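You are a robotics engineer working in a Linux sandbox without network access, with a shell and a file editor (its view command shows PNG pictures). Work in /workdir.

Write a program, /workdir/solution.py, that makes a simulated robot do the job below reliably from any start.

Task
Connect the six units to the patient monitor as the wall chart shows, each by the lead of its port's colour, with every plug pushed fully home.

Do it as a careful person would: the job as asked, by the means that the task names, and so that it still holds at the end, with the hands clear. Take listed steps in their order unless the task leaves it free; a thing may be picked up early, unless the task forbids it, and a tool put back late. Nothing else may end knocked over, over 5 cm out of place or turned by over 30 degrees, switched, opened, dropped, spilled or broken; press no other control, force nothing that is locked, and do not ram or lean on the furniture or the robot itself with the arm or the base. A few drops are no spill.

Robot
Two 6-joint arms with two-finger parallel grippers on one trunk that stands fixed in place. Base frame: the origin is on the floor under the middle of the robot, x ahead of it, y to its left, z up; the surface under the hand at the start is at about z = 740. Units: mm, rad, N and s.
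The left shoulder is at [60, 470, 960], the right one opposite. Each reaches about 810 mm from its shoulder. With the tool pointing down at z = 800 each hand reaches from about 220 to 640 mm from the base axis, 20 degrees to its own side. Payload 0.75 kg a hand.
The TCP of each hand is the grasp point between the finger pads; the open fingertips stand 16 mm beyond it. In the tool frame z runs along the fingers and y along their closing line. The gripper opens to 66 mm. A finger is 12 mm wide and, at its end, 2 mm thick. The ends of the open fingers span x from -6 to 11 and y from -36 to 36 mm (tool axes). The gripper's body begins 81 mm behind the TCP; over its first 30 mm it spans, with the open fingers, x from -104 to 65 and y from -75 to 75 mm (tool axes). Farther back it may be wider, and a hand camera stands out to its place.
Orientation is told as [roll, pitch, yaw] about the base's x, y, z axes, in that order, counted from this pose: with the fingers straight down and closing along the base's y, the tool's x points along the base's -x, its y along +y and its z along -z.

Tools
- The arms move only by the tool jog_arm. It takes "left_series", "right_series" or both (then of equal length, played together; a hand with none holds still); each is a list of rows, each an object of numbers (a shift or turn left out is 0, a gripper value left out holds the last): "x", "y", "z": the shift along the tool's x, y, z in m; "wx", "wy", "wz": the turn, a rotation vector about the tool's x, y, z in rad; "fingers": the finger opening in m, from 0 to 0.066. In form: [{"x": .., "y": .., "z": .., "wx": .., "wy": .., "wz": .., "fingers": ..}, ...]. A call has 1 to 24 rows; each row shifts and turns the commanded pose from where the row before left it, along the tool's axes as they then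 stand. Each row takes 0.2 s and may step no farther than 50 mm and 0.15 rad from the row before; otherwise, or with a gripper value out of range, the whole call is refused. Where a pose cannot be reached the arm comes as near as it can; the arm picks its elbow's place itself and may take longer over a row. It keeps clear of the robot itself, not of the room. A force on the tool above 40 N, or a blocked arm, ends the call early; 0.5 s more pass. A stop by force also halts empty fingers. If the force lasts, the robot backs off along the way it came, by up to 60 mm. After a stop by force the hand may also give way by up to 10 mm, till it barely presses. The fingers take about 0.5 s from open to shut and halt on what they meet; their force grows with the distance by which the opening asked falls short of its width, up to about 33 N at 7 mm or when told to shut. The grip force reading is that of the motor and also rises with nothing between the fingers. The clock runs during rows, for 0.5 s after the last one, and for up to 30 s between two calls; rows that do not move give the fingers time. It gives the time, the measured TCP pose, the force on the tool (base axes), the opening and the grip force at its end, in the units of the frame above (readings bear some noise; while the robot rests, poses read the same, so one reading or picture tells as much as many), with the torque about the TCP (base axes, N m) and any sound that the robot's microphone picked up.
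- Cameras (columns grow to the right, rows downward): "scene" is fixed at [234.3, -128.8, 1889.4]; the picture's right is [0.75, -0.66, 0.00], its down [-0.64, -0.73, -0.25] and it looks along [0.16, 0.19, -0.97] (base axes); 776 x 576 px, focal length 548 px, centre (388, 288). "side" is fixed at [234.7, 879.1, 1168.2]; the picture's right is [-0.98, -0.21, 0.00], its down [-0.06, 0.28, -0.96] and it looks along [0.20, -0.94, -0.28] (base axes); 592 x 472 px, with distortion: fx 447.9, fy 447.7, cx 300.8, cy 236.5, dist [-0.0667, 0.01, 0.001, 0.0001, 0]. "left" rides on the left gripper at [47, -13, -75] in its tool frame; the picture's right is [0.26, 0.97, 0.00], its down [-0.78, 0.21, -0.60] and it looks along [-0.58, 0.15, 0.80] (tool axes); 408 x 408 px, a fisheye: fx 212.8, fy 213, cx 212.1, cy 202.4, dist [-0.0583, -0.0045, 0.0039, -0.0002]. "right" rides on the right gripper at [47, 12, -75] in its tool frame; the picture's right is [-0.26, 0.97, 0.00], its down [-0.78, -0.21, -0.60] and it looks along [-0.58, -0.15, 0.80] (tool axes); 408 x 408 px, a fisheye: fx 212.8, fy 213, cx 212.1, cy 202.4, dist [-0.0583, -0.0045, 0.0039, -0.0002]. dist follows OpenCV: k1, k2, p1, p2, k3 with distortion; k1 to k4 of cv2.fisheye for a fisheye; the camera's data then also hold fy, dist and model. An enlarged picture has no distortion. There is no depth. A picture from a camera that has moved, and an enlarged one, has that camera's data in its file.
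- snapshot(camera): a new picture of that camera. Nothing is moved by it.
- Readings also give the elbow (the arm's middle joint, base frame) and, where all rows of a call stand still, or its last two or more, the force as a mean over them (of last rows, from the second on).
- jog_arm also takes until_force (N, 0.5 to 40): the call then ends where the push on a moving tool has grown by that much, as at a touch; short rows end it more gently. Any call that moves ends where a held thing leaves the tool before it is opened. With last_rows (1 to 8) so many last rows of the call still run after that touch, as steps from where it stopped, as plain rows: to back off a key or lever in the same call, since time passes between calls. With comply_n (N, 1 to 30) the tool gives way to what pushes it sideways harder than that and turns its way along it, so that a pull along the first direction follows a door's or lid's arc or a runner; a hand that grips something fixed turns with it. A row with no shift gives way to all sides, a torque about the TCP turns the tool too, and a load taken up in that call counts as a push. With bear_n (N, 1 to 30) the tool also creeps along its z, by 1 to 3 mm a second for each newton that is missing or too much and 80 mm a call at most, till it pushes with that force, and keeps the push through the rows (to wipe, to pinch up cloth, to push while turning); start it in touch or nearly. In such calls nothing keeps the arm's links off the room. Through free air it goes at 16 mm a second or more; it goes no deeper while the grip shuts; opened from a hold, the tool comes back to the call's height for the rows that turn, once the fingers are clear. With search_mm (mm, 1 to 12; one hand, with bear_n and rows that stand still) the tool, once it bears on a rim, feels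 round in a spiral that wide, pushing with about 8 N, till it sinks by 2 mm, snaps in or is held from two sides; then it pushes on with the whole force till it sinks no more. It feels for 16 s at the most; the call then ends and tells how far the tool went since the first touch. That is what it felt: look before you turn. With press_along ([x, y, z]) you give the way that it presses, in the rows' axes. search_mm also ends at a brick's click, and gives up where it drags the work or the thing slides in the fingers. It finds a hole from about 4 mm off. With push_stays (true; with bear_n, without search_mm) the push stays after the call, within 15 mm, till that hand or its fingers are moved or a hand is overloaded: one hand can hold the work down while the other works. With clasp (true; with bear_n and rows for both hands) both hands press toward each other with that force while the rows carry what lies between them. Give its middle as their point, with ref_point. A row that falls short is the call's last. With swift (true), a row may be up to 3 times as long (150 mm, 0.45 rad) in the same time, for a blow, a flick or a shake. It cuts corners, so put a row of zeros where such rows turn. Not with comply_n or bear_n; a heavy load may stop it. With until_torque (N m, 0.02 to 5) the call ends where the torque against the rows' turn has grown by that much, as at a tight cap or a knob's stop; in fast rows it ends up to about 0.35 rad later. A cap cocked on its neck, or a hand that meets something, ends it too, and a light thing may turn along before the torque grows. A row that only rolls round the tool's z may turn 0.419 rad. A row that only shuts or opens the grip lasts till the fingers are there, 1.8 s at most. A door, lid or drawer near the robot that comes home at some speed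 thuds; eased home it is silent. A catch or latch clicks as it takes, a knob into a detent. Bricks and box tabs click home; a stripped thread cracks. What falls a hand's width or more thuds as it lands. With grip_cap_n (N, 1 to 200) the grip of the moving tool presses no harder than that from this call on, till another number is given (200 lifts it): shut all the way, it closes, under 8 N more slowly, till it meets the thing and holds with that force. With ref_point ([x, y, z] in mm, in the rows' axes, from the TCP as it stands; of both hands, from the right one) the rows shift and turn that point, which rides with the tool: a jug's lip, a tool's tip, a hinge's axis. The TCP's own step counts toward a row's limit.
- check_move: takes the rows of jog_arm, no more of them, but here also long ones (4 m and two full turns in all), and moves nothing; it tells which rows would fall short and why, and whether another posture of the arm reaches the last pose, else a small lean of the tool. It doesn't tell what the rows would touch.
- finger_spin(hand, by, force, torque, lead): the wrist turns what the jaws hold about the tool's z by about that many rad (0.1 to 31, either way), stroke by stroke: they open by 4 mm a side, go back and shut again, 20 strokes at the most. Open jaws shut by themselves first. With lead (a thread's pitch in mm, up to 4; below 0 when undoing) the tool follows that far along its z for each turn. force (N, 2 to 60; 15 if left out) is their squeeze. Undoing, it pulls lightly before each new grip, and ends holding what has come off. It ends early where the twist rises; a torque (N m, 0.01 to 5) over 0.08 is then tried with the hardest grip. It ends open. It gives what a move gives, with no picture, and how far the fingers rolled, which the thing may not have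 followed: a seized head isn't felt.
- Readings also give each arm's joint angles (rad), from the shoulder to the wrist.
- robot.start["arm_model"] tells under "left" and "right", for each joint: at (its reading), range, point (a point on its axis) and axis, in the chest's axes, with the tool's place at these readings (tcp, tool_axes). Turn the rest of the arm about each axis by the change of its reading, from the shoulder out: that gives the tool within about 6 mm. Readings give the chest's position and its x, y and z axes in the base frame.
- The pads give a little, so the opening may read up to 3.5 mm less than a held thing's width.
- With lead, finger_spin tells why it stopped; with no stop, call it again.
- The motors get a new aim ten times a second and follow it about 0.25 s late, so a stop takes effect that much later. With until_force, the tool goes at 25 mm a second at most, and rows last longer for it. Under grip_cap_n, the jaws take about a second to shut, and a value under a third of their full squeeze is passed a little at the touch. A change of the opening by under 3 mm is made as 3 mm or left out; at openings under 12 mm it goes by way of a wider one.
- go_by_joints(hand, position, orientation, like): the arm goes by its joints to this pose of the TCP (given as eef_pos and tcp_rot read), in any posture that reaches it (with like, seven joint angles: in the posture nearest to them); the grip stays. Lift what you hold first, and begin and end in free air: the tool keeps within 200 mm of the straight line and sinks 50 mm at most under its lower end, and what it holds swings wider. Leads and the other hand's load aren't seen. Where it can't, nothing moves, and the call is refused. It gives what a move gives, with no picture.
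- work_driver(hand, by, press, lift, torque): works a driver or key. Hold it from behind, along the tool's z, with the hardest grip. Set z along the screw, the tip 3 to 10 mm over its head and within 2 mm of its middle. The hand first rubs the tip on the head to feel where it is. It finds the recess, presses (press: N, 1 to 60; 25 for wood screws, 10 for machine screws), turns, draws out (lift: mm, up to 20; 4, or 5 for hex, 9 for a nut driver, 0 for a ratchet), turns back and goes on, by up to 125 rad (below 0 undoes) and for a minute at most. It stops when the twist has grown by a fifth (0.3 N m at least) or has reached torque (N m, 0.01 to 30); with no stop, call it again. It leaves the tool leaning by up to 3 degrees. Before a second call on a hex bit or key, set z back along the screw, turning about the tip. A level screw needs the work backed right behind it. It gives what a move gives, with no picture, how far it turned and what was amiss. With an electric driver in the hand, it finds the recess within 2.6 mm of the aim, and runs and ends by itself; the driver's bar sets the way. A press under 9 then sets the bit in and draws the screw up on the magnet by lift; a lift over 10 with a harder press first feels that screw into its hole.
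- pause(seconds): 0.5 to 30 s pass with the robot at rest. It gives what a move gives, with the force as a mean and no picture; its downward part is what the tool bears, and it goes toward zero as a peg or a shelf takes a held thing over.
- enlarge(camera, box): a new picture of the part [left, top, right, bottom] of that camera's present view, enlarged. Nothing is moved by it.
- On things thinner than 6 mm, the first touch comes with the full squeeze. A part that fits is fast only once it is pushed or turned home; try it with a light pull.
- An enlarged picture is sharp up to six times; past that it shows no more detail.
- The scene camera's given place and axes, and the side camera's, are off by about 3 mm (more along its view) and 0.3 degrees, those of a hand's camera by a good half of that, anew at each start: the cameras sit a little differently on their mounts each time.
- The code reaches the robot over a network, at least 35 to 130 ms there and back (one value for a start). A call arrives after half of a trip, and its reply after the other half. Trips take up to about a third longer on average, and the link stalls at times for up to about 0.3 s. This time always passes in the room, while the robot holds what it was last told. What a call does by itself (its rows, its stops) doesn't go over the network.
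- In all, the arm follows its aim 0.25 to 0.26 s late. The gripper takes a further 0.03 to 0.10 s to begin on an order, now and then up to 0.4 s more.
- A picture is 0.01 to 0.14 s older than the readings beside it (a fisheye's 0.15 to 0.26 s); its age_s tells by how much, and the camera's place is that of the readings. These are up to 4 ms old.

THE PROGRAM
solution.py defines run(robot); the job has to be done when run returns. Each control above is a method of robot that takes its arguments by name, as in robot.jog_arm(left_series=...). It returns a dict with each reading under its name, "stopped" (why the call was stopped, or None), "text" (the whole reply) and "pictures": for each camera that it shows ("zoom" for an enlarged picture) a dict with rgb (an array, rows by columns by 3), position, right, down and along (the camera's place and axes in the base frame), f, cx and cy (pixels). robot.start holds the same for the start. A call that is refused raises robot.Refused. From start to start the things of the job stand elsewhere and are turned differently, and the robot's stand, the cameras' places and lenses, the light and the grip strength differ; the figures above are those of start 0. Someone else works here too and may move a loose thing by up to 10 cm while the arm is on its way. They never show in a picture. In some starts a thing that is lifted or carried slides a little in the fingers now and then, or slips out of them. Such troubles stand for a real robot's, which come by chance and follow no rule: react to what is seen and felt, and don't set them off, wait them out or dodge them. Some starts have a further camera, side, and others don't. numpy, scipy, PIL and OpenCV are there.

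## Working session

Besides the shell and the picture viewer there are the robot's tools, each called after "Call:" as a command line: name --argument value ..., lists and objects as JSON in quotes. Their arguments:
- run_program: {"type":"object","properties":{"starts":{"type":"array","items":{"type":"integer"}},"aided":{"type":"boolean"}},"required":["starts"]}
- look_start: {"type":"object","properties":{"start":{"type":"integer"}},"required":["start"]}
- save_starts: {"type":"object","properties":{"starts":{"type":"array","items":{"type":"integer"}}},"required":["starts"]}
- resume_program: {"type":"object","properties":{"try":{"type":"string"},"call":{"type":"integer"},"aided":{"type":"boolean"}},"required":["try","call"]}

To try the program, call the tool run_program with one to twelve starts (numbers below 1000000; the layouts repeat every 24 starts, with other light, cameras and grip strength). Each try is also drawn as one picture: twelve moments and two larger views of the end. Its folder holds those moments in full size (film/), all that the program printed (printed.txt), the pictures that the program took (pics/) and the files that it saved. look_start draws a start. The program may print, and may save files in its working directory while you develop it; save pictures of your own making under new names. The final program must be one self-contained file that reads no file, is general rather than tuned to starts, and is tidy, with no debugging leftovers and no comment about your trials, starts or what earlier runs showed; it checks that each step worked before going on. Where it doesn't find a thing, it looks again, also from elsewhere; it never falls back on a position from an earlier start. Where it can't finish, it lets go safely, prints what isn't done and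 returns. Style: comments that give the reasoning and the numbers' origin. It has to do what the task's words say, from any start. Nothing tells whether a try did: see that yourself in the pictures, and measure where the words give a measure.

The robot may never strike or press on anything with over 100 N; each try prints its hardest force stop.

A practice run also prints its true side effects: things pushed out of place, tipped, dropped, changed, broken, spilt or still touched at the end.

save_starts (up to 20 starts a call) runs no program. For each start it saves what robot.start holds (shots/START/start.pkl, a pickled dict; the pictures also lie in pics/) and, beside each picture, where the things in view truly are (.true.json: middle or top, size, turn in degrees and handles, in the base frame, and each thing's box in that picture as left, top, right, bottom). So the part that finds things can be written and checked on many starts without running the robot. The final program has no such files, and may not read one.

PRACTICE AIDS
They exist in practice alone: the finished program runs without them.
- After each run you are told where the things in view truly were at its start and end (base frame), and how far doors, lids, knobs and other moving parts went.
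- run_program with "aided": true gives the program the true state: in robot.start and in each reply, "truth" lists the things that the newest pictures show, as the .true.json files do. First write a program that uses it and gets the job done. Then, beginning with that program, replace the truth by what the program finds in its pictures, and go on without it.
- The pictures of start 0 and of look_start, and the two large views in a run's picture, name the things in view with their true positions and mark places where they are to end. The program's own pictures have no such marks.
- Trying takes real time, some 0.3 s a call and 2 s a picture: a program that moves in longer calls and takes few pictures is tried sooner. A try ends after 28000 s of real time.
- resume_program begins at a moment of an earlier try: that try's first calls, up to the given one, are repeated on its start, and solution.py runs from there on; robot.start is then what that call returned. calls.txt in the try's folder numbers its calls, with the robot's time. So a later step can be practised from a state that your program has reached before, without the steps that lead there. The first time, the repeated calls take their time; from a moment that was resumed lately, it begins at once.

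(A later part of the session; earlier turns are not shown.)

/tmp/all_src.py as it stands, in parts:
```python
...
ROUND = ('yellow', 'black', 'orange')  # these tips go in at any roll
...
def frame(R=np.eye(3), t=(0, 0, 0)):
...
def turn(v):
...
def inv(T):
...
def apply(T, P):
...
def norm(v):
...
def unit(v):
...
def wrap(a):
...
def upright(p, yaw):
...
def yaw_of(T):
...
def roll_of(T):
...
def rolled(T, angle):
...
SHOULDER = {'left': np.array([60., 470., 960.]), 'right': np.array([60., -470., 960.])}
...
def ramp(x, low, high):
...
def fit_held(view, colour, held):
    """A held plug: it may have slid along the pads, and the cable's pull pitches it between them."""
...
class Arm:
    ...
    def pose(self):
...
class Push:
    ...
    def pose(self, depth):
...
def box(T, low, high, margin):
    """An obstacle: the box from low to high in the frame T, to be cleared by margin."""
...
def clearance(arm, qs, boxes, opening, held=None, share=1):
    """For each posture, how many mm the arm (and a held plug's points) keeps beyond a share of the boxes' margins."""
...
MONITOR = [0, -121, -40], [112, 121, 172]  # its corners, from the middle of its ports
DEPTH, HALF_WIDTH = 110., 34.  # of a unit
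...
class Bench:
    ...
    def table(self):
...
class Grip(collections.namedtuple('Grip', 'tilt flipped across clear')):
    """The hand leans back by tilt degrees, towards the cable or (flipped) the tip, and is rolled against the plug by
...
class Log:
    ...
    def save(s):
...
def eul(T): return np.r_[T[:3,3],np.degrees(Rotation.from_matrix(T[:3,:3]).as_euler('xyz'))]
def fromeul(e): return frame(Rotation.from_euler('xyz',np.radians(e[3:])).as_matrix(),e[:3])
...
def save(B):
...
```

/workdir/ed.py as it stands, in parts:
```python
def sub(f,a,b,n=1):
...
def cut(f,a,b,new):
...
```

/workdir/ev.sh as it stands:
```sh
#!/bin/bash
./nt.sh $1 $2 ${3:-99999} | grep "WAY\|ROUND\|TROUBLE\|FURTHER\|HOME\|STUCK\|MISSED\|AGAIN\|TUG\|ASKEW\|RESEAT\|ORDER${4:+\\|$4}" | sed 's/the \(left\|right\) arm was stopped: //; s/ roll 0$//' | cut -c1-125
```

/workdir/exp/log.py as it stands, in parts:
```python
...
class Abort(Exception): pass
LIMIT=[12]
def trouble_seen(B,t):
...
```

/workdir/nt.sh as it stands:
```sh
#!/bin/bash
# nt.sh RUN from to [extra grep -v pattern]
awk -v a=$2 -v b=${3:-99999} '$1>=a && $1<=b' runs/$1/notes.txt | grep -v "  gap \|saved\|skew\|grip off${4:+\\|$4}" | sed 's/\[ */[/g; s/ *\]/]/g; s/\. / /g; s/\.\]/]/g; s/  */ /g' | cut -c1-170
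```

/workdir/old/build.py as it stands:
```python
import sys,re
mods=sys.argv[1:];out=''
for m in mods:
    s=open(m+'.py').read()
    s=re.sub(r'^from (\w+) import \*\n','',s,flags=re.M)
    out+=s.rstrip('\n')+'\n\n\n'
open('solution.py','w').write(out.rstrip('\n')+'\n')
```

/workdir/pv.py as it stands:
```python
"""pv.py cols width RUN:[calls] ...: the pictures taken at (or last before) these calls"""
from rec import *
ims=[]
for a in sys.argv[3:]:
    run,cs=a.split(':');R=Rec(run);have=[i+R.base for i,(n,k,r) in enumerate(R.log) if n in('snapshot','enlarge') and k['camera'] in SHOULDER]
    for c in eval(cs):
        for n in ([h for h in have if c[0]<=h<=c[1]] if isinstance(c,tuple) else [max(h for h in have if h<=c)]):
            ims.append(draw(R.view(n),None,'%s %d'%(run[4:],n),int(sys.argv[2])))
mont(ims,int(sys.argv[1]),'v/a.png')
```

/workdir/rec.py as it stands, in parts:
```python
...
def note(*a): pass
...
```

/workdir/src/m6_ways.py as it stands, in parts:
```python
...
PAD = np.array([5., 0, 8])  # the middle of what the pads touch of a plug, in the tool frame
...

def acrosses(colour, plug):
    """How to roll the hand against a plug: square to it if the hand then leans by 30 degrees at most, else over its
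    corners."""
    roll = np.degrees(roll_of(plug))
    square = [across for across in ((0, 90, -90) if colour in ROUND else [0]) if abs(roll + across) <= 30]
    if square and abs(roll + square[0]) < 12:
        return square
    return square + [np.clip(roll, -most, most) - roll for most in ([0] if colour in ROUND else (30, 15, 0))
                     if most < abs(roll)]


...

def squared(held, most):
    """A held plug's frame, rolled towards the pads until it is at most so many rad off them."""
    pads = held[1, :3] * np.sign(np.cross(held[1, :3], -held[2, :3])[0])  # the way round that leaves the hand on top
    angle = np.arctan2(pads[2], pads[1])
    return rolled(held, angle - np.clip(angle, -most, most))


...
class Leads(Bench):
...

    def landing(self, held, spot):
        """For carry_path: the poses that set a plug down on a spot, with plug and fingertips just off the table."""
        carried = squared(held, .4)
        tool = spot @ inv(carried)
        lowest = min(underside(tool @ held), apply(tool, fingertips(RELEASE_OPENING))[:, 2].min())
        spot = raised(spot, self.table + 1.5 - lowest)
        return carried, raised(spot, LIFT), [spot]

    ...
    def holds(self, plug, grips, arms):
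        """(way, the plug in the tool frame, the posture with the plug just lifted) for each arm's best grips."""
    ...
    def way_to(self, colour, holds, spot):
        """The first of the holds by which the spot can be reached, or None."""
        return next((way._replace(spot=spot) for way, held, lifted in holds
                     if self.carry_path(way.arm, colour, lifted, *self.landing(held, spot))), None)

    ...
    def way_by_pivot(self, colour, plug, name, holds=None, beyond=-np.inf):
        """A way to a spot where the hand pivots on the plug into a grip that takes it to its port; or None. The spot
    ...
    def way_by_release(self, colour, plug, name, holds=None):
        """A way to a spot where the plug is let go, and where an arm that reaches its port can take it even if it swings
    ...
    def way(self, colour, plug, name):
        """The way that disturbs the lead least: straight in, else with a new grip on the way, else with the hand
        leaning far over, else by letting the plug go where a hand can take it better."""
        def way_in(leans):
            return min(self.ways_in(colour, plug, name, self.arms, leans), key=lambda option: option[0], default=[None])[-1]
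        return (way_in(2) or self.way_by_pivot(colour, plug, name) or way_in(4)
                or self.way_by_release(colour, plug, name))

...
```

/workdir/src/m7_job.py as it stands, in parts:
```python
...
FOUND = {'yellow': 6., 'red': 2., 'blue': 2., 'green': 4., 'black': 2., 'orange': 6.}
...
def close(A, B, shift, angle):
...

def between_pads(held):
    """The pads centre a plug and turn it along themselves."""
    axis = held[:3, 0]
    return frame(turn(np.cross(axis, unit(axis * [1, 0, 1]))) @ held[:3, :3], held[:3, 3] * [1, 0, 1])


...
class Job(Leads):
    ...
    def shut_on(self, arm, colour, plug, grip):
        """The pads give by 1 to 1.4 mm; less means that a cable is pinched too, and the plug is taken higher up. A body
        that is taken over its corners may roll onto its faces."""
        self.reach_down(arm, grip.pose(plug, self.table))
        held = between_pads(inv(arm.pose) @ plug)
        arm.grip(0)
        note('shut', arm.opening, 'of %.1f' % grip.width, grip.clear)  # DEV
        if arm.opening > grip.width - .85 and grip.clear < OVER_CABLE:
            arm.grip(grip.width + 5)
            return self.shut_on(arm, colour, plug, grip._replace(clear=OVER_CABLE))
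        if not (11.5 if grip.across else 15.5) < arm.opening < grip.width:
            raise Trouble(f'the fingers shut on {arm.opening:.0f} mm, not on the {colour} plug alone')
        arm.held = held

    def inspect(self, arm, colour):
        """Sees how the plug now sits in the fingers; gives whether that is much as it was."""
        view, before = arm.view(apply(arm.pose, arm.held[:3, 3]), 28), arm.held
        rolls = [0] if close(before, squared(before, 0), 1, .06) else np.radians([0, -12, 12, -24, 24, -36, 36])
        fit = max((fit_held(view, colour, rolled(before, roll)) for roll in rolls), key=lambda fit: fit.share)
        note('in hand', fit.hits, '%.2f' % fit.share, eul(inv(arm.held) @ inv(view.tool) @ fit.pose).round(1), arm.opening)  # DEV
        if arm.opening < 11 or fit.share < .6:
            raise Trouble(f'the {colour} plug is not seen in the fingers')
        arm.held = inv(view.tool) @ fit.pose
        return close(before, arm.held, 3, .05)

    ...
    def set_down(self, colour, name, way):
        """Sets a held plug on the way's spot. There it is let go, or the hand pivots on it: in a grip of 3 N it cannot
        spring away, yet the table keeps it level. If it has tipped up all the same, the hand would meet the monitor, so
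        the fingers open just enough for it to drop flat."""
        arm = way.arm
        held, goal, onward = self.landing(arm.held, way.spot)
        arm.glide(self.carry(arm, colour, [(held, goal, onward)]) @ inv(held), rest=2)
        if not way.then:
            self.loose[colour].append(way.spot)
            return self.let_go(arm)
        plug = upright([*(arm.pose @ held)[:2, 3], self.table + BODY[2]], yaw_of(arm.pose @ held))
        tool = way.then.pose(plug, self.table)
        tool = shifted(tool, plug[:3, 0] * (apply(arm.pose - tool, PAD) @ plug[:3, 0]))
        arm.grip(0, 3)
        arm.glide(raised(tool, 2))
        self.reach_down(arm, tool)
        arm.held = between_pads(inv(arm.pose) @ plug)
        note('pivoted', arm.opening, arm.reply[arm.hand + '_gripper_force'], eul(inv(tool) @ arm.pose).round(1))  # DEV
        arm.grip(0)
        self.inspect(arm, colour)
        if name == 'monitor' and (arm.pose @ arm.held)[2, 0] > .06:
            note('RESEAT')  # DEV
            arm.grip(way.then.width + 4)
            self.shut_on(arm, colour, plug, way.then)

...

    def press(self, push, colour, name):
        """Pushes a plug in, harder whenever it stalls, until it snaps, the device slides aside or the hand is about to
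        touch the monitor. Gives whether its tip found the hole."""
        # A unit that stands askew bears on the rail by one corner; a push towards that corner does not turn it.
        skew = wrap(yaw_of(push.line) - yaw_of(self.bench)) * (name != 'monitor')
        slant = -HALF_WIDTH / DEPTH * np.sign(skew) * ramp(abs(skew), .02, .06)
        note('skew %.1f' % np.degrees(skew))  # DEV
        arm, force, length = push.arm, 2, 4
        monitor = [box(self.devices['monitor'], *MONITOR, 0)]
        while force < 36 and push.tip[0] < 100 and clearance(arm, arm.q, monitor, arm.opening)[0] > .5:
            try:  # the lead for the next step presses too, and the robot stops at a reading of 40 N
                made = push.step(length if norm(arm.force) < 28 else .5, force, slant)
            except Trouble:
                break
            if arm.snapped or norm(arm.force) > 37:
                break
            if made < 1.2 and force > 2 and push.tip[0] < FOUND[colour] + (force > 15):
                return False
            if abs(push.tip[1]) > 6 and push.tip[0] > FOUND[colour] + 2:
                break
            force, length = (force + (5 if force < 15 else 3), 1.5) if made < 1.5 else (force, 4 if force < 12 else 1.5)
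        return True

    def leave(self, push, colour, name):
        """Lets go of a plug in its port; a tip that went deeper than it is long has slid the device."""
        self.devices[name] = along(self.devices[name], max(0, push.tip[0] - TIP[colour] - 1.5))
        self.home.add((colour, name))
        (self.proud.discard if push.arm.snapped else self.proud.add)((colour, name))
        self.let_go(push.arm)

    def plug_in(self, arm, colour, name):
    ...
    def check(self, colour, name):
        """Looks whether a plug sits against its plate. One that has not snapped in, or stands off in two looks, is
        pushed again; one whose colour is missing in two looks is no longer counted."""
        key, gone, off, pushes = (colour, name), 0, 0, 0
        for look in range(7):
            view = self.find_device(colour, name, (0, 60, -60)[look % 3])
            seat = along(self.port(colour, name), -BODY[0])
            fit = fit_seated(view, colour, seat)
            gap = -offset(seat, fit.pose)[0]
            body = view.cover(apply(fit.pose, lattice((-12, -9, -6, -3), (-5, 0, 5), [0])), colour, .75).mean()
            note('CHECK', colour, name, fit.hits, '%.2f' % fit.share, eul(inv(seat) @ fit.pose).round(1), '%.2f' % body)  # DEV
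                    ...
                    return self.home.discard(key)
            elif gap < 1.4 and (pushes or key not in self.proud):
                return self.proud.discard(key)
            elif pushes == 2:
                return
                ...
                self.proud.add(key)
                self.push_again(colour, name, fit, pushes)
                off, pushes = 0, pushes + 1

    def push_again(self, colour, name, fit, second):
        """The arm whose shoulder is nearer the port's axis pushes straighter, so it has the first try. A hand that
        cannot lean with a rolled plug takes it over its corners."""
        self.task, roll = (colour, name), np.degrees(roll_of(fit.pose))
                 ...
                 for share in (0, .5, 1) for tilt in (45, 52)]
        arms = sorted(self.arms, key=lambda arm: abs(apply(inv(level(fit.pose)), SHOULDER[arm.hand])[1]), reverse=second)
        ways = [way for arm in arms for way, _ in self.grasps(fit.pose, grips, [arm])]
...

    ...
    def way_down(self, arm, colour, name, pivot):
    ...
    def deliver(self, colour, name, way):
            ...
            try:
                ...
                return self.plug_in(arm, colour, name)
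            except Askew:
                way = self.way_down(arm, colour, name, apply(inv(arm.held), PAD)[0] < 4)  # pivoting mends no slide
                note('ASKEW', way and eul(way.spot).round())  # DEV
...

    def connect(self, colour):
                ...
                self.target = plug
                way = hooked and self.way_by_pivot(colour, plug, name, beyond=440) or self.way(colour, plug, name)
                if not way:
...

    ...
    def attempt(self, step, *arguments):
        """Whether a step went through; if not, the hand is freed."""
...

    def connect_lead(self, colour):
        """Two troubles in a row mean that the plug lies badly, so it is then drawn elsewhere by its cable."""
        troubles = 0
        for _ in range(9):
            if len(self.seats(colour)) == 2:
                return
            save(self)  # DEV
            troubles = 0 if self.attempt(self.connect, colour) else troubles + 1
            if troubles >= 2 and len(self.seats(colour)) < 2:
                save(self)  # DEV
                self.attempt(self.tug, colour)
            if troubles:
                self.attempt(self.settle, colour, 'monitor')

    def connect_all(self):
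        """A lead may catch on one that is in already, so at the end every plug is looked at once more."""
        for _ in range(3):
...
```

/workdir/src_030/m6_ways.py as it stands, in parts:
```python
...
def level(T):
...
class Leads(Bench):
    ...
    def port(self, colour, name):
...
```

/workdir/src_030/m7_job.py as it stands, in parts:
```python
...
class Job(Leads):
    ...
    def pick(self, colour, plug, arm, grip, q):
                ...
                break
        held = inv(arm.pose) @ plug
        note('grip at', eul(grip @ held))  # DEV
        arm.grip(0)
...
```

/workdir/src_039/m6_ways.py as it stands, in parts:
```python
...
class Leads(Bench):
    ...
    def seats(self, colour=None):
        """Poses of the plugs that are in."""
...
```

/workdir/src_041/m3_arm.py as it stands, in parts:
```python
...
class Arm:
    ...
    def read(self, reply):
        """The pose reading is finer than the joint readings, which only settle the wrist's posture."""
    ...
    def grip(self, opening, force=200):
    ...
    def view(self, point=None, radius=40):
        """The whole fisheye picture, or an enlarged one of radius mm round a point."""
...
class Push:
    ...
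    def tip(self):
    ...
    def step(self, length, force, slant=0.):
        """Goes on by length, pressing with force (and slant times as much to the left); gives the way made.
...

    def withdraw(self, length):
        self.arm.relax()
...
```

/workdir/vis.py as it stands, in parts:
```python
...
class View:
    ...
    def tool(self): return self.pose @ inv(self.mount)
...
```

```bash
cd /workdir && ./nt.sh 041_start85 405 600 "push\|  fit\| port " | cut -c1-120; echo; ./nt.sh 041_start75 548 625 "push\|  fit\| port " | cut -c1-120; echo; ./nt.sh 041_start79 235 275 "push\|  fit\| port " | cut -c1-120;  python3 pv.py 5 300 "041_start85:[(416,424),(440,446)]" "041_start75:[(556,566),(580,591)]" "041_start79:[(240,250)]"
```

```text
410 HOME black black [11 -2.2 -0.4] roll 0
419 ROUND green monitor [536 -429 750 -69 1 -15] right [45 0 54 6] [536 -429 -15] pivot
422 standoff 129 1.00 [1.4 -1 0 0.8 -0.7 -1.9] [537 -430 751 -68 -1 -15]
422 beside 0.15
424 near 116 0.97 [-0.6 -0.7 0.3 -0.4 0.5 0.4] [536 -429.6 752.3 -68.5 0.1 -15.9]
427 shut 20.6 of 20.3 6.5
427 TROUBLE the fingers shut on 21 mm, not on the green plug alone
441 ROUND green monitor [535 -430 750 -68 -1 -16] right [45 0 53 6] [535 -430 -16] pivot
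444 standoff 130 1.00 [1.3 -1.9 -0.1 0.5 -0.1 0.3] [536 -431 751 -68 -1 -16]
444 beside 0.15
446 near 111 0.93 [-0.3 -0.6 0.5 -0 0.4 0.3] [535.2 -430.7 752.3 -67.8 -0 -16.4]
448 shut 12.9 of 20.4 6.5
455 pivoted 14.0 2.6 [-0.7 0.2 -0.1 0.3 -0.2 -0.2]
457 in hand 66 0.60 [9.6 -0.2 4 -0.6 -1.8 1.2] 12.9
461 in hand 65 0.59 [1.8 -0.3 -0.4 0 -0.4 0.5] 12.9
461 TROUBLE the green plug is not seen in the fingers
483 TUG green [535 -430 750 -68 -1 -16] [424 -223 746 0 0 20] right [20 0 0 2] [296 -180 746 0 0 20]
491 cable 0.3
509 WAY green monitor [413 -8 747 -2 1 39] right [45 0 0 1] 
511 standoff 92 0.98 [3.6 -0.2 0.7 2 -1.6 0.1] [416 -6 747 0 -0 39]
511 beside 0.09
513 near 85 0.99 [-0.1 -0.1 0.4 -0 0.2 -0.2] [415.6 -5.7 747.6 0.2 -0.5 39.3]
516 shut 16.8 of 18.0 1
519 in hand 96 0.86 [-0.1 -0.6 0.2 0.4 0.3 -0.3] 16.8
535 HOME green monitor [14.1 -0.1 0.3] roll 0
557 ROUND green green [243 -24 739 -0 -24 100] right [0 0 12 6] [301 -46 80] pivot
561 standoff 54 0.61 [9.8 -3 22.2 95.7 34.8 8.5] [246 -24 764 92 11 107]
561 ROUND green green [246 -24 764 92 11 107] right [20 0 -62 6] [331 -43 87] pivot
563 standoff 52 0.63 [9.2 0.6 4.1 -94.1 1.4 10.7] [247 -14 762 -2 -0 108]
563 ROUND green green [247 -14 762 -2 -0 108] right [0 0 0 6] [300 -37 88] pivot
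565 standoff 92 0.95 [4.6 4.1 -13.6 3.2 -1.9 1.6] [242 -11 749 1 -2 109]
565 TROUBLE the green plug lies out of reach
579 ROUND green green [242 -13 746 1 0 111] right [0 0 12 6] [300 -36 91] pivot
582 standoff 84 0.98 [2.6 -1.6 2.5 -0 -5.3 -2.5] [243 -10 749 1 -5 109]
582 beside 0.57
584 near 102 0.99 [0.5 0.4 -1.2 -0.7 3.4 0.4] [242.4 -9.9 747.9 0.2 -1.6 109.2]
587 shut 17.1 of 19.8 6.5
594 pivoted 17.8 2.6 [-1.5 -1.4 -0.2 0.3 -0.2 -0.5]
596 in hand 108 0.96 [1.5 -0.4 2.9 -0.5 -5.7 0.4] 16.8
600 in hand 99 0.87 [0.7 -0.2 -1 -0.1 -3.3 -0.2] 16.8

551 HOME blue monitor [10.5 -0.3 -0.1] roll 0
559 ROUND blue blue [411 273 753 75 2 58] left [20 0 -45 6] [377 246 58] pivot
561 standoff 135 1.00 [2.3 -0.5 0 -1.7 -0.6 -1.9] [412 275 752 73 4 57]
561 beside 0.77
563 near 132 1.00 [-0.2 0.5 0.7 -0.2 0.5 -0.5] [412.4 274 753.3 72.8 5 57.9]
566 shut 21.2 of 21.0 6.5
566 TROUBLE the fingers shut on 21 mm, not on the blue plug alone
577 ROUND blue blue [413 273 746 72 8 55] left [45 0 -42 6] [506 292 35] pivot
581 standoff 132 1.00 [-0.2 6.7 1.6 -1.6 -1.5 5.1] [413 274 752 71 3 55]
581 beside 0.97
583 near 74 0.93 [-0.1 0.7 0.3 0.7 0.6 -0.1] [413 273.6 753.4 71.4 3.7 55.7]
586 shut 20.8 of 21.1 6.5
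591 TROUBLE the left arm was stopped: stopped in row 12 (left hand): the held thing left the tool; the commanded pose is
612 TUG blue [413 273 746 72 8 55] [381 230 747 0 0 10] left [20 0 0 2] [332 155 747 0 0 10]
620 cable 0.0

239 ROUND orange orange [421 2 746 -0 1 -81] right [0 0 0 6] [390 -88 -101] pivot
242 standoff 131 0.98 [0.8 -1.2 0.4 -0.3 -0.8 -0.2] [419 1 746 -0 1 -81]
242 beside 0.83
244 near 81 0.99 [0.3 0 0.4 -0 -0.5 -0] [419.6 1.1 746.7 -0.4 -0.1 -81.1]
250 shut 20.9 of 18.0 6.5
250 TROUBLE the fingers shut on 21 mm, not on the orange plug alone
261 ROUND orange orange [416 -14 747 -2 -0 -109] right [0 0 0 6] [386 -104 -109] pivot
263 standoff 97 0.96 [0.6 0.2 -0.4 1.1 0.7 0.2] [416 -15 746 -0 1 -109]
263 beside 0.9
265 near 99 0.96 [-0.2 0.2 0.4 -0.1 -0.7 0.1] [416.5 -14.7 746.6 -0.5 0.1 -108.8]
267 shut 16.8 of 18.0 6.5
273 pivoted 18.0 3.1 [0.1 -0.8 -0.6 -0.3 0.2 -0.3]
275 in hand 107 0.95 [1.3 0.3 -0.4 -0.2 -0.3 0] 16.8
```

View /workdir/v/a.png

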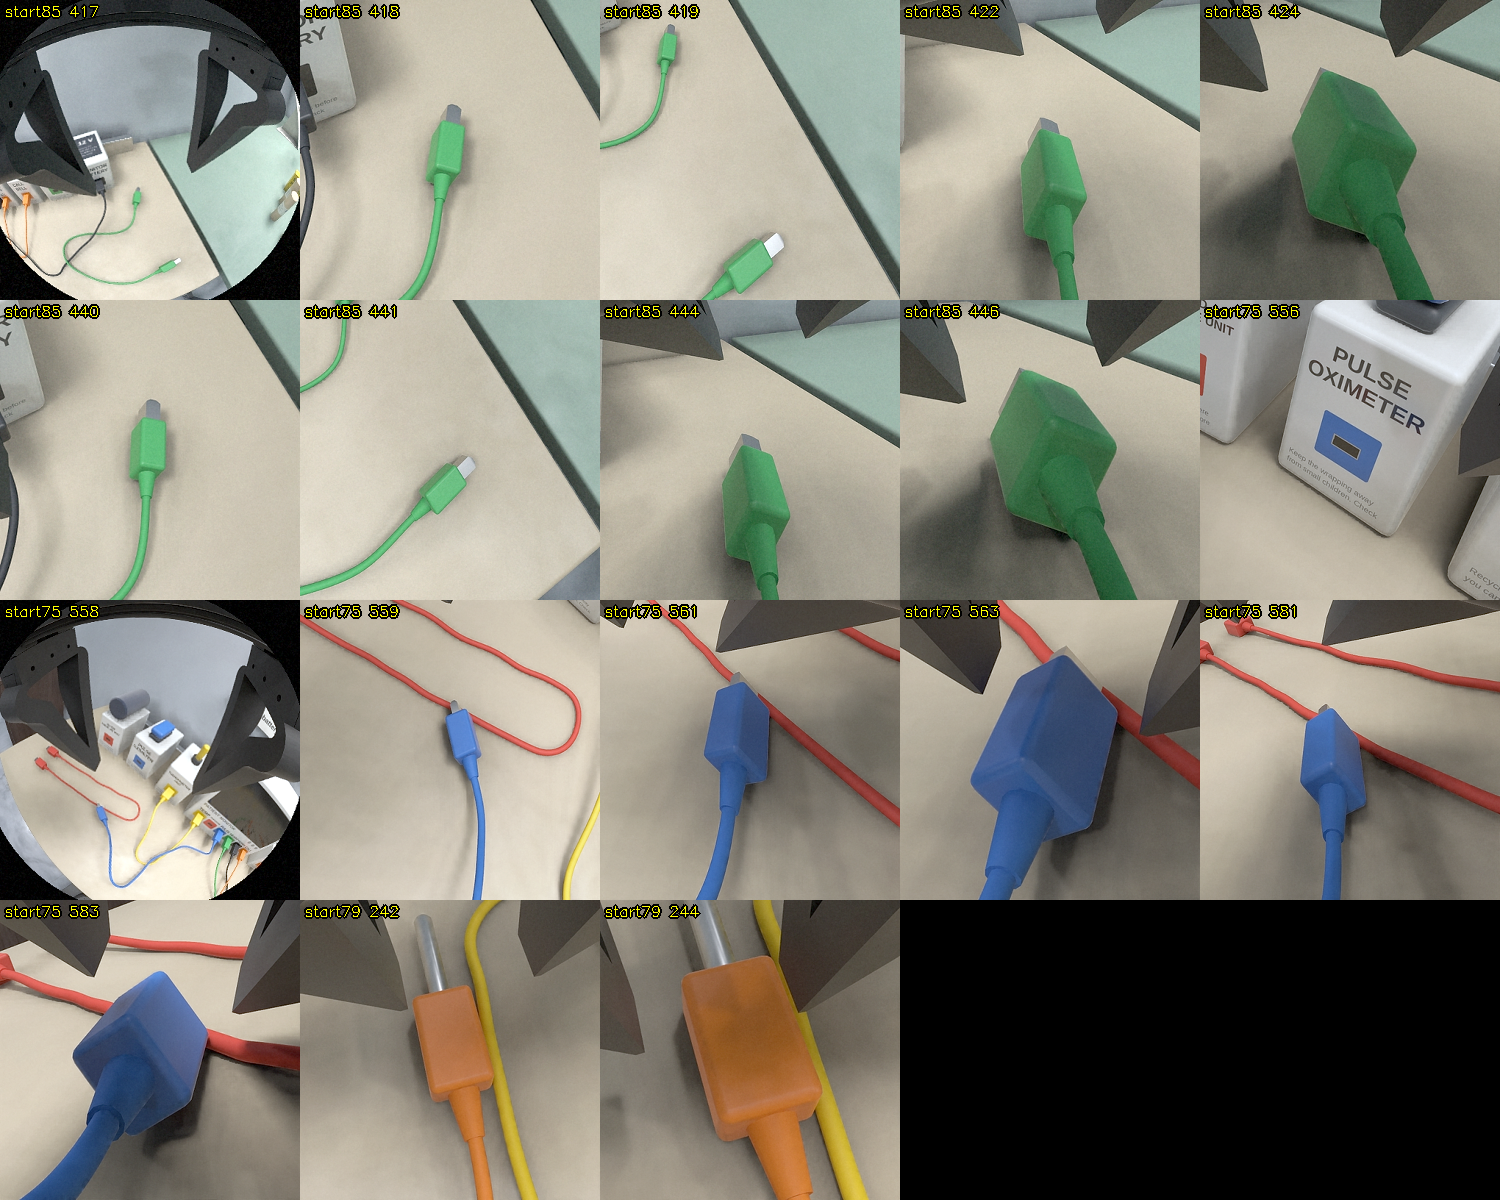

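```bash
cd /workdir && cat > e.py <<'E'
from ed import *
# --- pushes
sub('m3_arm.py','''    def withdraw(self, length):''','''    def strongest(self, slant):
        """The most force that the waist can take if the push may slant by so much."""
        ahead, aside, _ = np.abs((self.point - SHOULDER[self.arm.hand]) @ level(self.line)[:3, :3])
        return 1e3 * self.WAIST_LEAD / self.SOFTNESS[0] / max(1, aside - slant * ahead)

    def withdraw(self, length):''')
cut('m7_job.py','    def press(self','    def leave(self','''    def press(self, push, colour, name):
        """Pushes a plug in, harder whenever it stalls, until it is home, the device gives way or the hand is about to
        touch the monitor. Gives whether its tip found the hole. It snaps 2 mm before it is home."""
        # A unit that stands askew bears on the rail by one corner; a push towards that corner does not turn it, and
        # one that slants past its corners would swing it round.
        skew = wrap(yaw_of(push.line) - yaw_of(self.bench)) * (name != 'monitor')
        slant = -HALF_WIDTH / DEPTH * np.sign(skew) * ramp(abs(skew), .02, .06)
        most = 36 if name == 'monitor' else min(36, push.strongest(HALF_WIDTH / DEPTH) + 2)
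        note('skew %.1f most %.0f' % (np.degrees(skew), most))  # DEV
        arm, force, length = push.arm, 2, 4
        monitor = [box(self.devices['monitor'], *MONITOR, 0)]
        while force < most and push.tip[0] < 100 and clearance(arm, arm.q, monitor, arm.opening)[0] > .5:
            last = arm.snapped
            try:  # the lead for the next step presses too, and the robot stops at a reading of 40 N
                made = push.step(length if norm(arm.force) < 28 else .5, force, slant)
            except Trouble:
                break
            if last or norm(arm.force) > 37 or norm(push.tip[1:]) > 6 and push.tip[0] > FOUND[colour] + 2:
                break
            if arm.snapped:
                length = 2
            elif made < 1.2 and force > 2 and push.tip[0] < FOUND[colour] + (force > 15):
                return False
            elif made < 1.5:
                force, length = force + (5 if force < 15 else 3), 1.5
            else:
                length = 4 if force < 12 else 1.5
        return arm.snapped or push.tip[0] > FOUND[colour]

''')
sub('m7_job.py','for look in range(7):','for look in range(10):')
sub('m7_job.py','''elif gap < 1.4 and (pushes or key not in self.proud):''','''elif gap < (1.9 if pushes else 1.4) and (pushes or key not in self.proud):  # at its catch: 2.3 mm or more''')
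sub('m7_job.py','elif pushes == 2:','elif pushes == 5:')
sub('m7_job.py','self.push_again(colour, name, fit, pushes)',"self.push_again(colour, name, fit, name == 'monitor' and pushes % 2 == 1)")
sub('m7_job.py','''    def push_again(self, colour, name, fit, second):
        """The arm whose shoulder is nearer the port's axis pushes straighter, so it has the first try. A hand that
        cannot lean with a rolled plug takes it over its corners."""''','''    def push_again(self, colour, name, fit, other_arm):
        """The arm whose shoulder is nearer the port's axis pushes straighter; the other one frees a plug that it has
        cocked. A hand that cannot lean with a rolled plug takes it over its corners."""''')
sub('m7_job.py','reverse=second)','reverse=other_arm)')
# --- plugs on their sides
sub('m7_job.py','''def between_pads(held):
    """The pads centre a plug and turn it along themselves."""
    axis = held[:3, 0]
    return frame(turn(np.cross(axis, unit(axis * [1, 0, 1]))) @ held[:3, :3], held[:3, 3] * [1, 0, 1])''','''def between_pads(held, opening):
    """The pads centre a plug and turn it along themselves. Shut to under 15 mm, they hold it by its broad faces."""
    axis = held[:3, 0]
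    held = frame(turn(np.cross(axis, unit(axis * [1, 0, 1]))) @ held[:3, :3], held[:3, 3] * [1, 0, 1])
    return held if opening > 15 else rolled(squared(held, 0), -np.copysign(np.pi / 2, off_pads(held)))''')
sub('m6_ways.py','''def squared(held, most):
    """A held plug's frame, rolled towards the pads until it is at most so many rad off them."""
    pads = held[1, :3] * np.sign(np.cross(held[1, :3], -held[2, :3])[0])  # the way round that leaves the hand on top
    angle = np.arctan2(pads[2], pads[1])
    return rolled(held, angle - np.clip(angle, -most, most))''','''def off_pads(held):
    """How far the hand is rolled against a plug that it holds."""
    pads = held[1, :3] * np.sign(np.cross(held[1, :3], -held[2, :3])[0])  # the way round that leaves the hand on top
    return np.arctan2(pads[2], pads[1])


def squared(held, most):
    """A held plug's frame, rolled towards the pads until it is at most so many rad off them."""
    return rolled(held, off_pads(held) - np.clip(off_pads(held), -most, most))''')
sub('m7_job.py','''        held = between_pads(inv(arm.pose) @ plug)
        arm.grip(0)''','''        held = inv(arm.pose) @ plug
        arm.grip(0)''')
sub('m7_job.py','''if not (11.5 if grip.across else 15.5) < arm.opening < grip.width:''','''if not 11.5 < arm.opening < grip.width:''')
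sub('m7_job.py','''        arm.held = held
''','''        arm.held = between_pads(held, arm.opening)
''')
sub('m7_job.py','''        view, before = arm.view(apply(arm.pose, arm.held[:3, 3]), 28), arm.held
        rolls = [0] if close(before, squared(before, 0), 1, .06) else np.radians([0, -12, 12, -24, 24, -36, 36])
        fit = max((fit_held(view, colour, rolled(before, roll)) for roll in rolls), key=lambda fit: fit.share)''','''        view, before = arm.view(apply(arm.pose, arm.held[:3, 3]), 28), arm.held
        guess = between_pads(before, arm.opening)
        rolls = [0] if abs(np.sin(2 * off_pads(guess))) < .12 else np.radians([0, -12, 12, -24, 24, -36, 36])
        fit = max((fit_held(view, colour, rolled(guess, roll)) for roll in rolls), key=lambda fit: fit.share)''')
sub('m7_job.py','arm.held = between_pads(inv(arm.pose) @ plug)','arm.held = between_pads(inv(arm.pose) @ plug, arm.opening)')
sub('m6_ways.py','''def acrosses(colour, plug):
    """How to roll the hand against a plug: square to it if the hand then leans by 30 degrees at most, else over its
    corners."""
    roll = np.degrees(roll_of(plug))
    square = [across for across in ((0, 90, -90) if colour in ROUND else [0]) if abs(roll + across) <= 30]
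    if square and abs(roll + square[0]) < 12:''','''def on_side(colour, plug):
    """Whether a keyed plug lies so that it can only be taken by its broad faces, in which grip it fits no port."""
    return colour not in ROUND and abs(np.degrees(roll_of(plug))) >= 60


def acrosses(colour, plug):
    """How to roll the hand against a plug: square to it if the hand then leans by 30 degrees at most, else over its
    corners."""
    roll = np.degrees(roll_of(plug))
    square = [across for across in (0, 90, -90) if abs(roll + across) <= 30]
    if square and (abs(roll + square[0]) < 12 or on_side(colour, plug)):''')
sub('m6_ways.py','''    def landing(self, held, spot):
        """For carry_path: the poses that set a plug down on a spot, with plug and fingertips just off the table."""
        carried = squared(held, .4)''','''    def landing(self, colour, held, spot):
        """For carry_path: the poses that set a plug down on a spot, with plug and fingertips just off the table.
        A keyed plug that is held by its broad faces is leant over, as it falls flat from 36 degrees on."""
        carried = squared(held, .4 if abs(off_pads(held)) < 1 else 0 if colour in ROUND else .8)''')
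sub('m6_ways.py','''        return (way_in(2) or self.way_by_pivot(colour, plug, name) or way_in(4)
                or self.way_by_release(colour, plug, name))''','''        return (not on_side(colour, plug) and (way_in(2) or self.way_by_pivot(colour, plug, name) or way_in(4))
                or self.way_by_release(colour, plug, name))''')
sub('m7_job.py','''way = hooked and self.way_by_pivot(colour, plug, name, beyond=440) or self.way(colour, plug, name)''','''way = (hooked and not on_side(colour, plug) and self.way_by_pivot(colour, plug, name, beyond=440)
                       or self.way(colour, plug, name))''')
sub('m7_job.py','''            except Askew:
                way = self.way_down(arm, colour, name, apply(inv(arm.held), PAD)[0] < 4)  # pivoting mends no slide''','''            except Askew:  # pivoting mends neither a slide nor a grip by the wrong faces
                way = self.way_down(arm, colour, name, apply(inv(arm.held), PAD)[0] < 4 and arm.opening > 15)''')
# --- stock
sub('m7_job.py','''    def connect_lead(self, colour):''','''    def take_stock(self, colour):
        """A lead that does not go straight in may have dragged others, and with them what they are plugged into."""
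        for other in sorted(self.colours, key=lambda other: -self.busy.side * self.devices[other][1, 3]):
            if (other, other) in self.home and other != colour:
                self.attempt(self.find_device, other, other)
        self.attempt(self.settle, colour, 'monitor')

    def connect_lead(self, colour):''')
cut('m7_job.py','''        troubles = 0
        for _ in range(9):''','    def connect_all(self','''        troubles = 0
        for _ in range(9):
            before = len(self.seats(colour))
            if before == 2:
                return
            save(self)  # DEV
            troubles = 0 if self.attempt(self.connect, colour) else troubles + 1
            if troubles >= 2 and len(self.seats(colour)) < 2:
                save(self)  # DEV
                self.attempt(self.tug, colour)
            if troubles or len(self.seats(colour)) == before and self.home:
                self.take_stock(colour)

''')
import re
for f in('src/m6_ways.py','src/m7_job.py'):
    s=open(f).read();s=s.replace('self.landing(','self.landing(colour, ');open(f,'w').write(s)
E
python3 e.py && grep -n "landing(" src/*.py | cut -c1-170 && python3 build.py common e11 && cat t43.py rec.py
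```

```text
src/m6_ways.py:258:    def landing(self, colour, held, spot):
src/m6_ways.py:326:                     if self.carry_path(way.arm, colour, lifted, *self.landing(colour, held, spot))), None)
src/m6_ways.py:346:                path = self.carry_path(way.arm, colour, lifted, *self.landing(colour, held, spot))
src/m7_job.py:202:        held, goal, onward = self.landing(colour, arm.held, way.spot)
src/m7_job.py:248:        held, goal, onward = self.landing(colour, inv(arm.pose) @ strand, shifted(strand, move))
src/m7_job.py:461:                if self.carry_path(arm, colour, arm.q, *self.landing(colour, arm.held, spot), 3)), None)
2379 lines
from rec import *
import time
def show(B,w):
    F=inv(B.floor());return w and (w.arm.hand,np.round(w.grip).astype(int).tolist(),'' if w.spot is None else eul(F@w.spot)[[0,1,5]].round().astype(int).tolist(),'pivot' if w.then else '' if w.spot is None else 'RELEASE')
def load(run,n,c):
    R=Rec(run);B=R.at(n);B.strayed=getattr(B,'strayed',{});B.tugs=getattr(B,'tugs',collections.Counter())
    s=max(i for i,(m,k,r) in enumerate(R.log[:n+1]) if m=='snapshot');B.survey=R.view(s,R.at(s))
    L=[l.replace('[',' ').replace(']',' ').replace(',',' ').split() for l in R.notes];n0=max(k for k in R.states if k<=n)
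    fs=sorted([m for m in L if m[1]=='fit' and m[2]==c and n0<=int(m[0])<=n],key=lambda m:-float(m[4]))
    P=[]
    for m in fs:
        T=fromeul(np.array(m[5:11],float))
        if len(P)<2-len(B.seats(c)) and all(norm((T-U)[:2,3])>15 for U in P): P.append(T)
    B.loose[c]=P;return R,B
if __name__=='__main__':
  for run,n,c in eval(sys.argv[1]):
    R,B=load(run,n,c);F=inv(B.floor());pairs=B.pairs(c,B.loose[c])
    hooked=B.strayed[c] and c not in SHORT and not B.seats(c);print(run,n,c,'hooked',hooked)
    for plug,name in pairs:
        t=time.time();w=hooked and B.way_by_pivot(c,plug,name,beyond=440) or B.way(c,plug,name)
        print('  ',name,eul(F@plug)[[0,1,5]].round(),'under' if B.under_cables(plug[:3,3],15) else '',[a.hand for a in B.takers(c,name)],*(show(B,w) or ['NONE']),'%.0fs'%(time.time()-t),flush=True)
"""offline access to a run: Rec(run).view(call) / .state(call) with the classes of src/"""
import sys,pickle,glob,re,copy,cv2,numpy as np
from mont import mont
src=''.join(re.sub(r'^from (\w+) import \*\n+','',open(f).read(),flags=re.M)+'\n' for f in sorted(glob.glob('/workdir/src/m*.py'))+['/workdir/exp/log.py'])
open('/tmp/all_src.py','w').write(src);exec(compile(src,'/tmp/all_src.py','exec'))
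def note(*a): pass
class U(pickle.Unpickler):
    def persistent_load(s,p): return globals().get(p,Trouble)
class Rec:
    def __init__(s,run):
        s.dir=f'/workdir/runs/{run}';s.log=pickle.load(open(s.dir+'/log.pkl','rb'))
        m=re.search(r'restored (\S+)/state_(\d+)',open(s.dir+'/printed.txt').read());s.base=int(m.group(2)) if m else 0
        s.states={int(f.split('_')[-1][:-4]):f for f in glob.glob(s.dir+'/state_*.pkl')}
        if m: s.states.setdefault(s.base,f'/workdir/runs/{m.group(1)}/state_{s.base}.pkl')
        s.notes=[l.rstrip('\n') for l in open(s.dir+'/notes.txt')]
    def calls(s,pattern): return [int(l.split()[0]) for l in s.notes if re.search(pattern,l)]
    def state(s,n): return U(open(s.states[max([k for k in s.states if k<=n] or [min(s.states)])],'rb')).load()
    def colour(s,n): return [l.split()[2] for l in s.notes if re.match(r'\d+ (WAY|ROUND)',l) and int(l.split()[0])<=n][-1]
    def at(s,n):
        B=s.state(n);r=[r for _,_,r in s.log[:n-s.base+1] if 'left_eef_pos' in r][-1]
        for a in B.arms: a.read(r)
        return B
    def picture(s,n):
        p=dict(list(s.log[n-s.base][2]['pictures'].values())[0])
        if p['rgb'] is None:
            fs=sorted(glob.glob(s.dir+'/pics/*.png'),key=lambda f:int(f.split('/')[-1].split('_')[0]))
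            after=sum(len(r.get('pictures',{})) for _,_,r in s.log[n-s.base:]);p['rgb']=cv2.imread(fs[-after])[:,:,::-1]
        if p['rgb'].ndim<3: p['rgb']=cv2.imdecode(p['rgb'],1)
        return p
    def view(s,n,B=None):
        B=B or s.at(n);return View(s.picture(n),B.arms[s.log[n-s.base][1]['camera']=='right'])
def draw(view,fit=None,text='',w=408,gamma=.7,P=None):
    im=(255*np.clip(view.rgb[:,:,::-1]/220,0,1)**gamma).astype(np.uint8);k=w/im.shape[1];im=cv2.resize(im,None,fx=k,fy=k,interpolation=cv2.INTER_CUBIC)
    dot=lambda p,c:cv2.circle(im,tuple(np.clip((np.array(p)+.5)*k*8-4,-9999,99999).astype(int).tolist()),int(8*max(1,k*.7)),c,-1,cv2.LINE_AA,3)
    if fit is not None and hasattr(fit,'debug'):
        Q,edges,normals,good,seen=fit.debug
        for p,e,n,g,s in zip(view.project(apply(fit.pose,Q)),edges,normals,good,seen):
            dot(p,(255,128,0) if not s else (0,255,0) if g and abs((p-e)@n)<1.5 else (255,0,255))
    for p in [] if P is None else view.project(P): dot(p,(255,255,0))
    im=im[::-1,::-1].copy();cv2.putText(im,text,(4,16),0,.5,(0,0,0),3);cv2.putText(im,text,(4,16),0,.5,(0,255,255),1);return im
```

```bash
cd /workdir && export OMP_NUM_THREADS=1; ./ev.sh 041_start89 925 1100; cat > t47.py <<'E'
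from rec import *
for roll,ac in((72,-45),(72,-90),(-69,54),(-69,90),(0,0)):
    plug=fromeul(np.array([400,0,750,roll,0,20.]));g=Grip(20,False,ac,6.5);tool=g.pose(plug,740);h=between_pads(inv(tool)@plug,12.9)
    c=squared(h,.8);t2=upright([400,0,750],.35)@inv(c)
    print(roll,ac,np.degrees(off_pads(inv(tool)@plug)).round(),np.degrees(off_pads(h)).round(),eul(tool@h).round(),'landed',eul(t2@h).round())
E
python3 t47.py; python3 t43.py "[('041_start81',480,'blue'),('041_start85',419,'green'),('041_start75',559,'blue'),('041_start81',578,'blue')]"
```

```text
925 HOME green monitor [13.3 0.3 -0.2]
939 ROUND green green [308 -347 742 92 1 -123] right [45 0 -62 6] [308 -347 -103] pivot
955 TROUBLE the green plug is not seen in the fingers
970 ROUND green green [308 -342 752 -84 -0 -128] right [-25 0 54 6] [308 -342 -68] pivot
973 TROUBLE the green plug is no longer where it was
989 TUG green [308 -342 752 -84 -0 -128] [346 -292 745 0 0 60] right [20 0 0 2] [405 -298 745 0 0 60]
1009 WAY green green [376 -344 741 82 7 -113] right [45 0 -52 1] 
1021 ASKEW [336 -328 745 0 0 18]
1029 TROUBLE the green plug is not seen in the fingers
1050 TUG green [376 -344 741 82 7 -113] [345 -319 745 0 0 140] right [20 0 0 2] [320 -156 745 0 0 140]
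1076 WAY green green [307 -185 745 0 20 -119] right [25 0 0 1] 
72 -45 -45.0 -90.0 [400.  -0. 750. 117.   0.  20.] landed [400.   0. 750.  44.   0.  20.]
72 -90 -90.0 -90.0 [400.   0. 750.  72.   0.  20.] landed [400.   0. 750.  44.   0.  20.]
-69 54 54.0 90.0 [ 400.    0.  750. -105.    0.   20.] landed [400.  -0. 750. -44.   0.  20.]
-69 90 90.0 90.0 [400.   0. 750. -69.   0.  20.] landed [400.   0. 750. -44.   0.  20.]
0 0 0.0 90.0 [400.   0. 750. -90.   0.  20.] landed [400.  -0. 750. -44.   0.  20.]
041_start81 480 blue hooked False
   monitor [-167.   48. -123.]  ['right'] NONE 1s
041_start85 419 green hooked False
   monitor [ -49. -448.  -23.]  ['left', 'right'] NONE 1s
   monitor [-216. -454.  -80.]  ['left', 'right'] right [20, 0, 90, 6] [-156, 26, 40] RELEASE 1s
041_start75 559 blue hooked False
   blue [-137.  244.   65.]  ['left'] left [20, 0, -90, 6] [-167, 214, 65] RELEASE 1s
041_start81 578 blue hooked False
   monitor [-125.   79.  155.]  ['right'] NONE 1s
```

```bash
cd /workdir && sed -i 's/LIMIT=\[12\]/LIMIT=[14]/' exp/log.py && python3 build.py common e11 && rm -rf src_042 && cp -r src src_042; df -h /workdir | tail -1; du -sh runs
```

```text
2379 lines
/dev/vda        252G  9.5G   72G  12% /
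7.9G	runs
```

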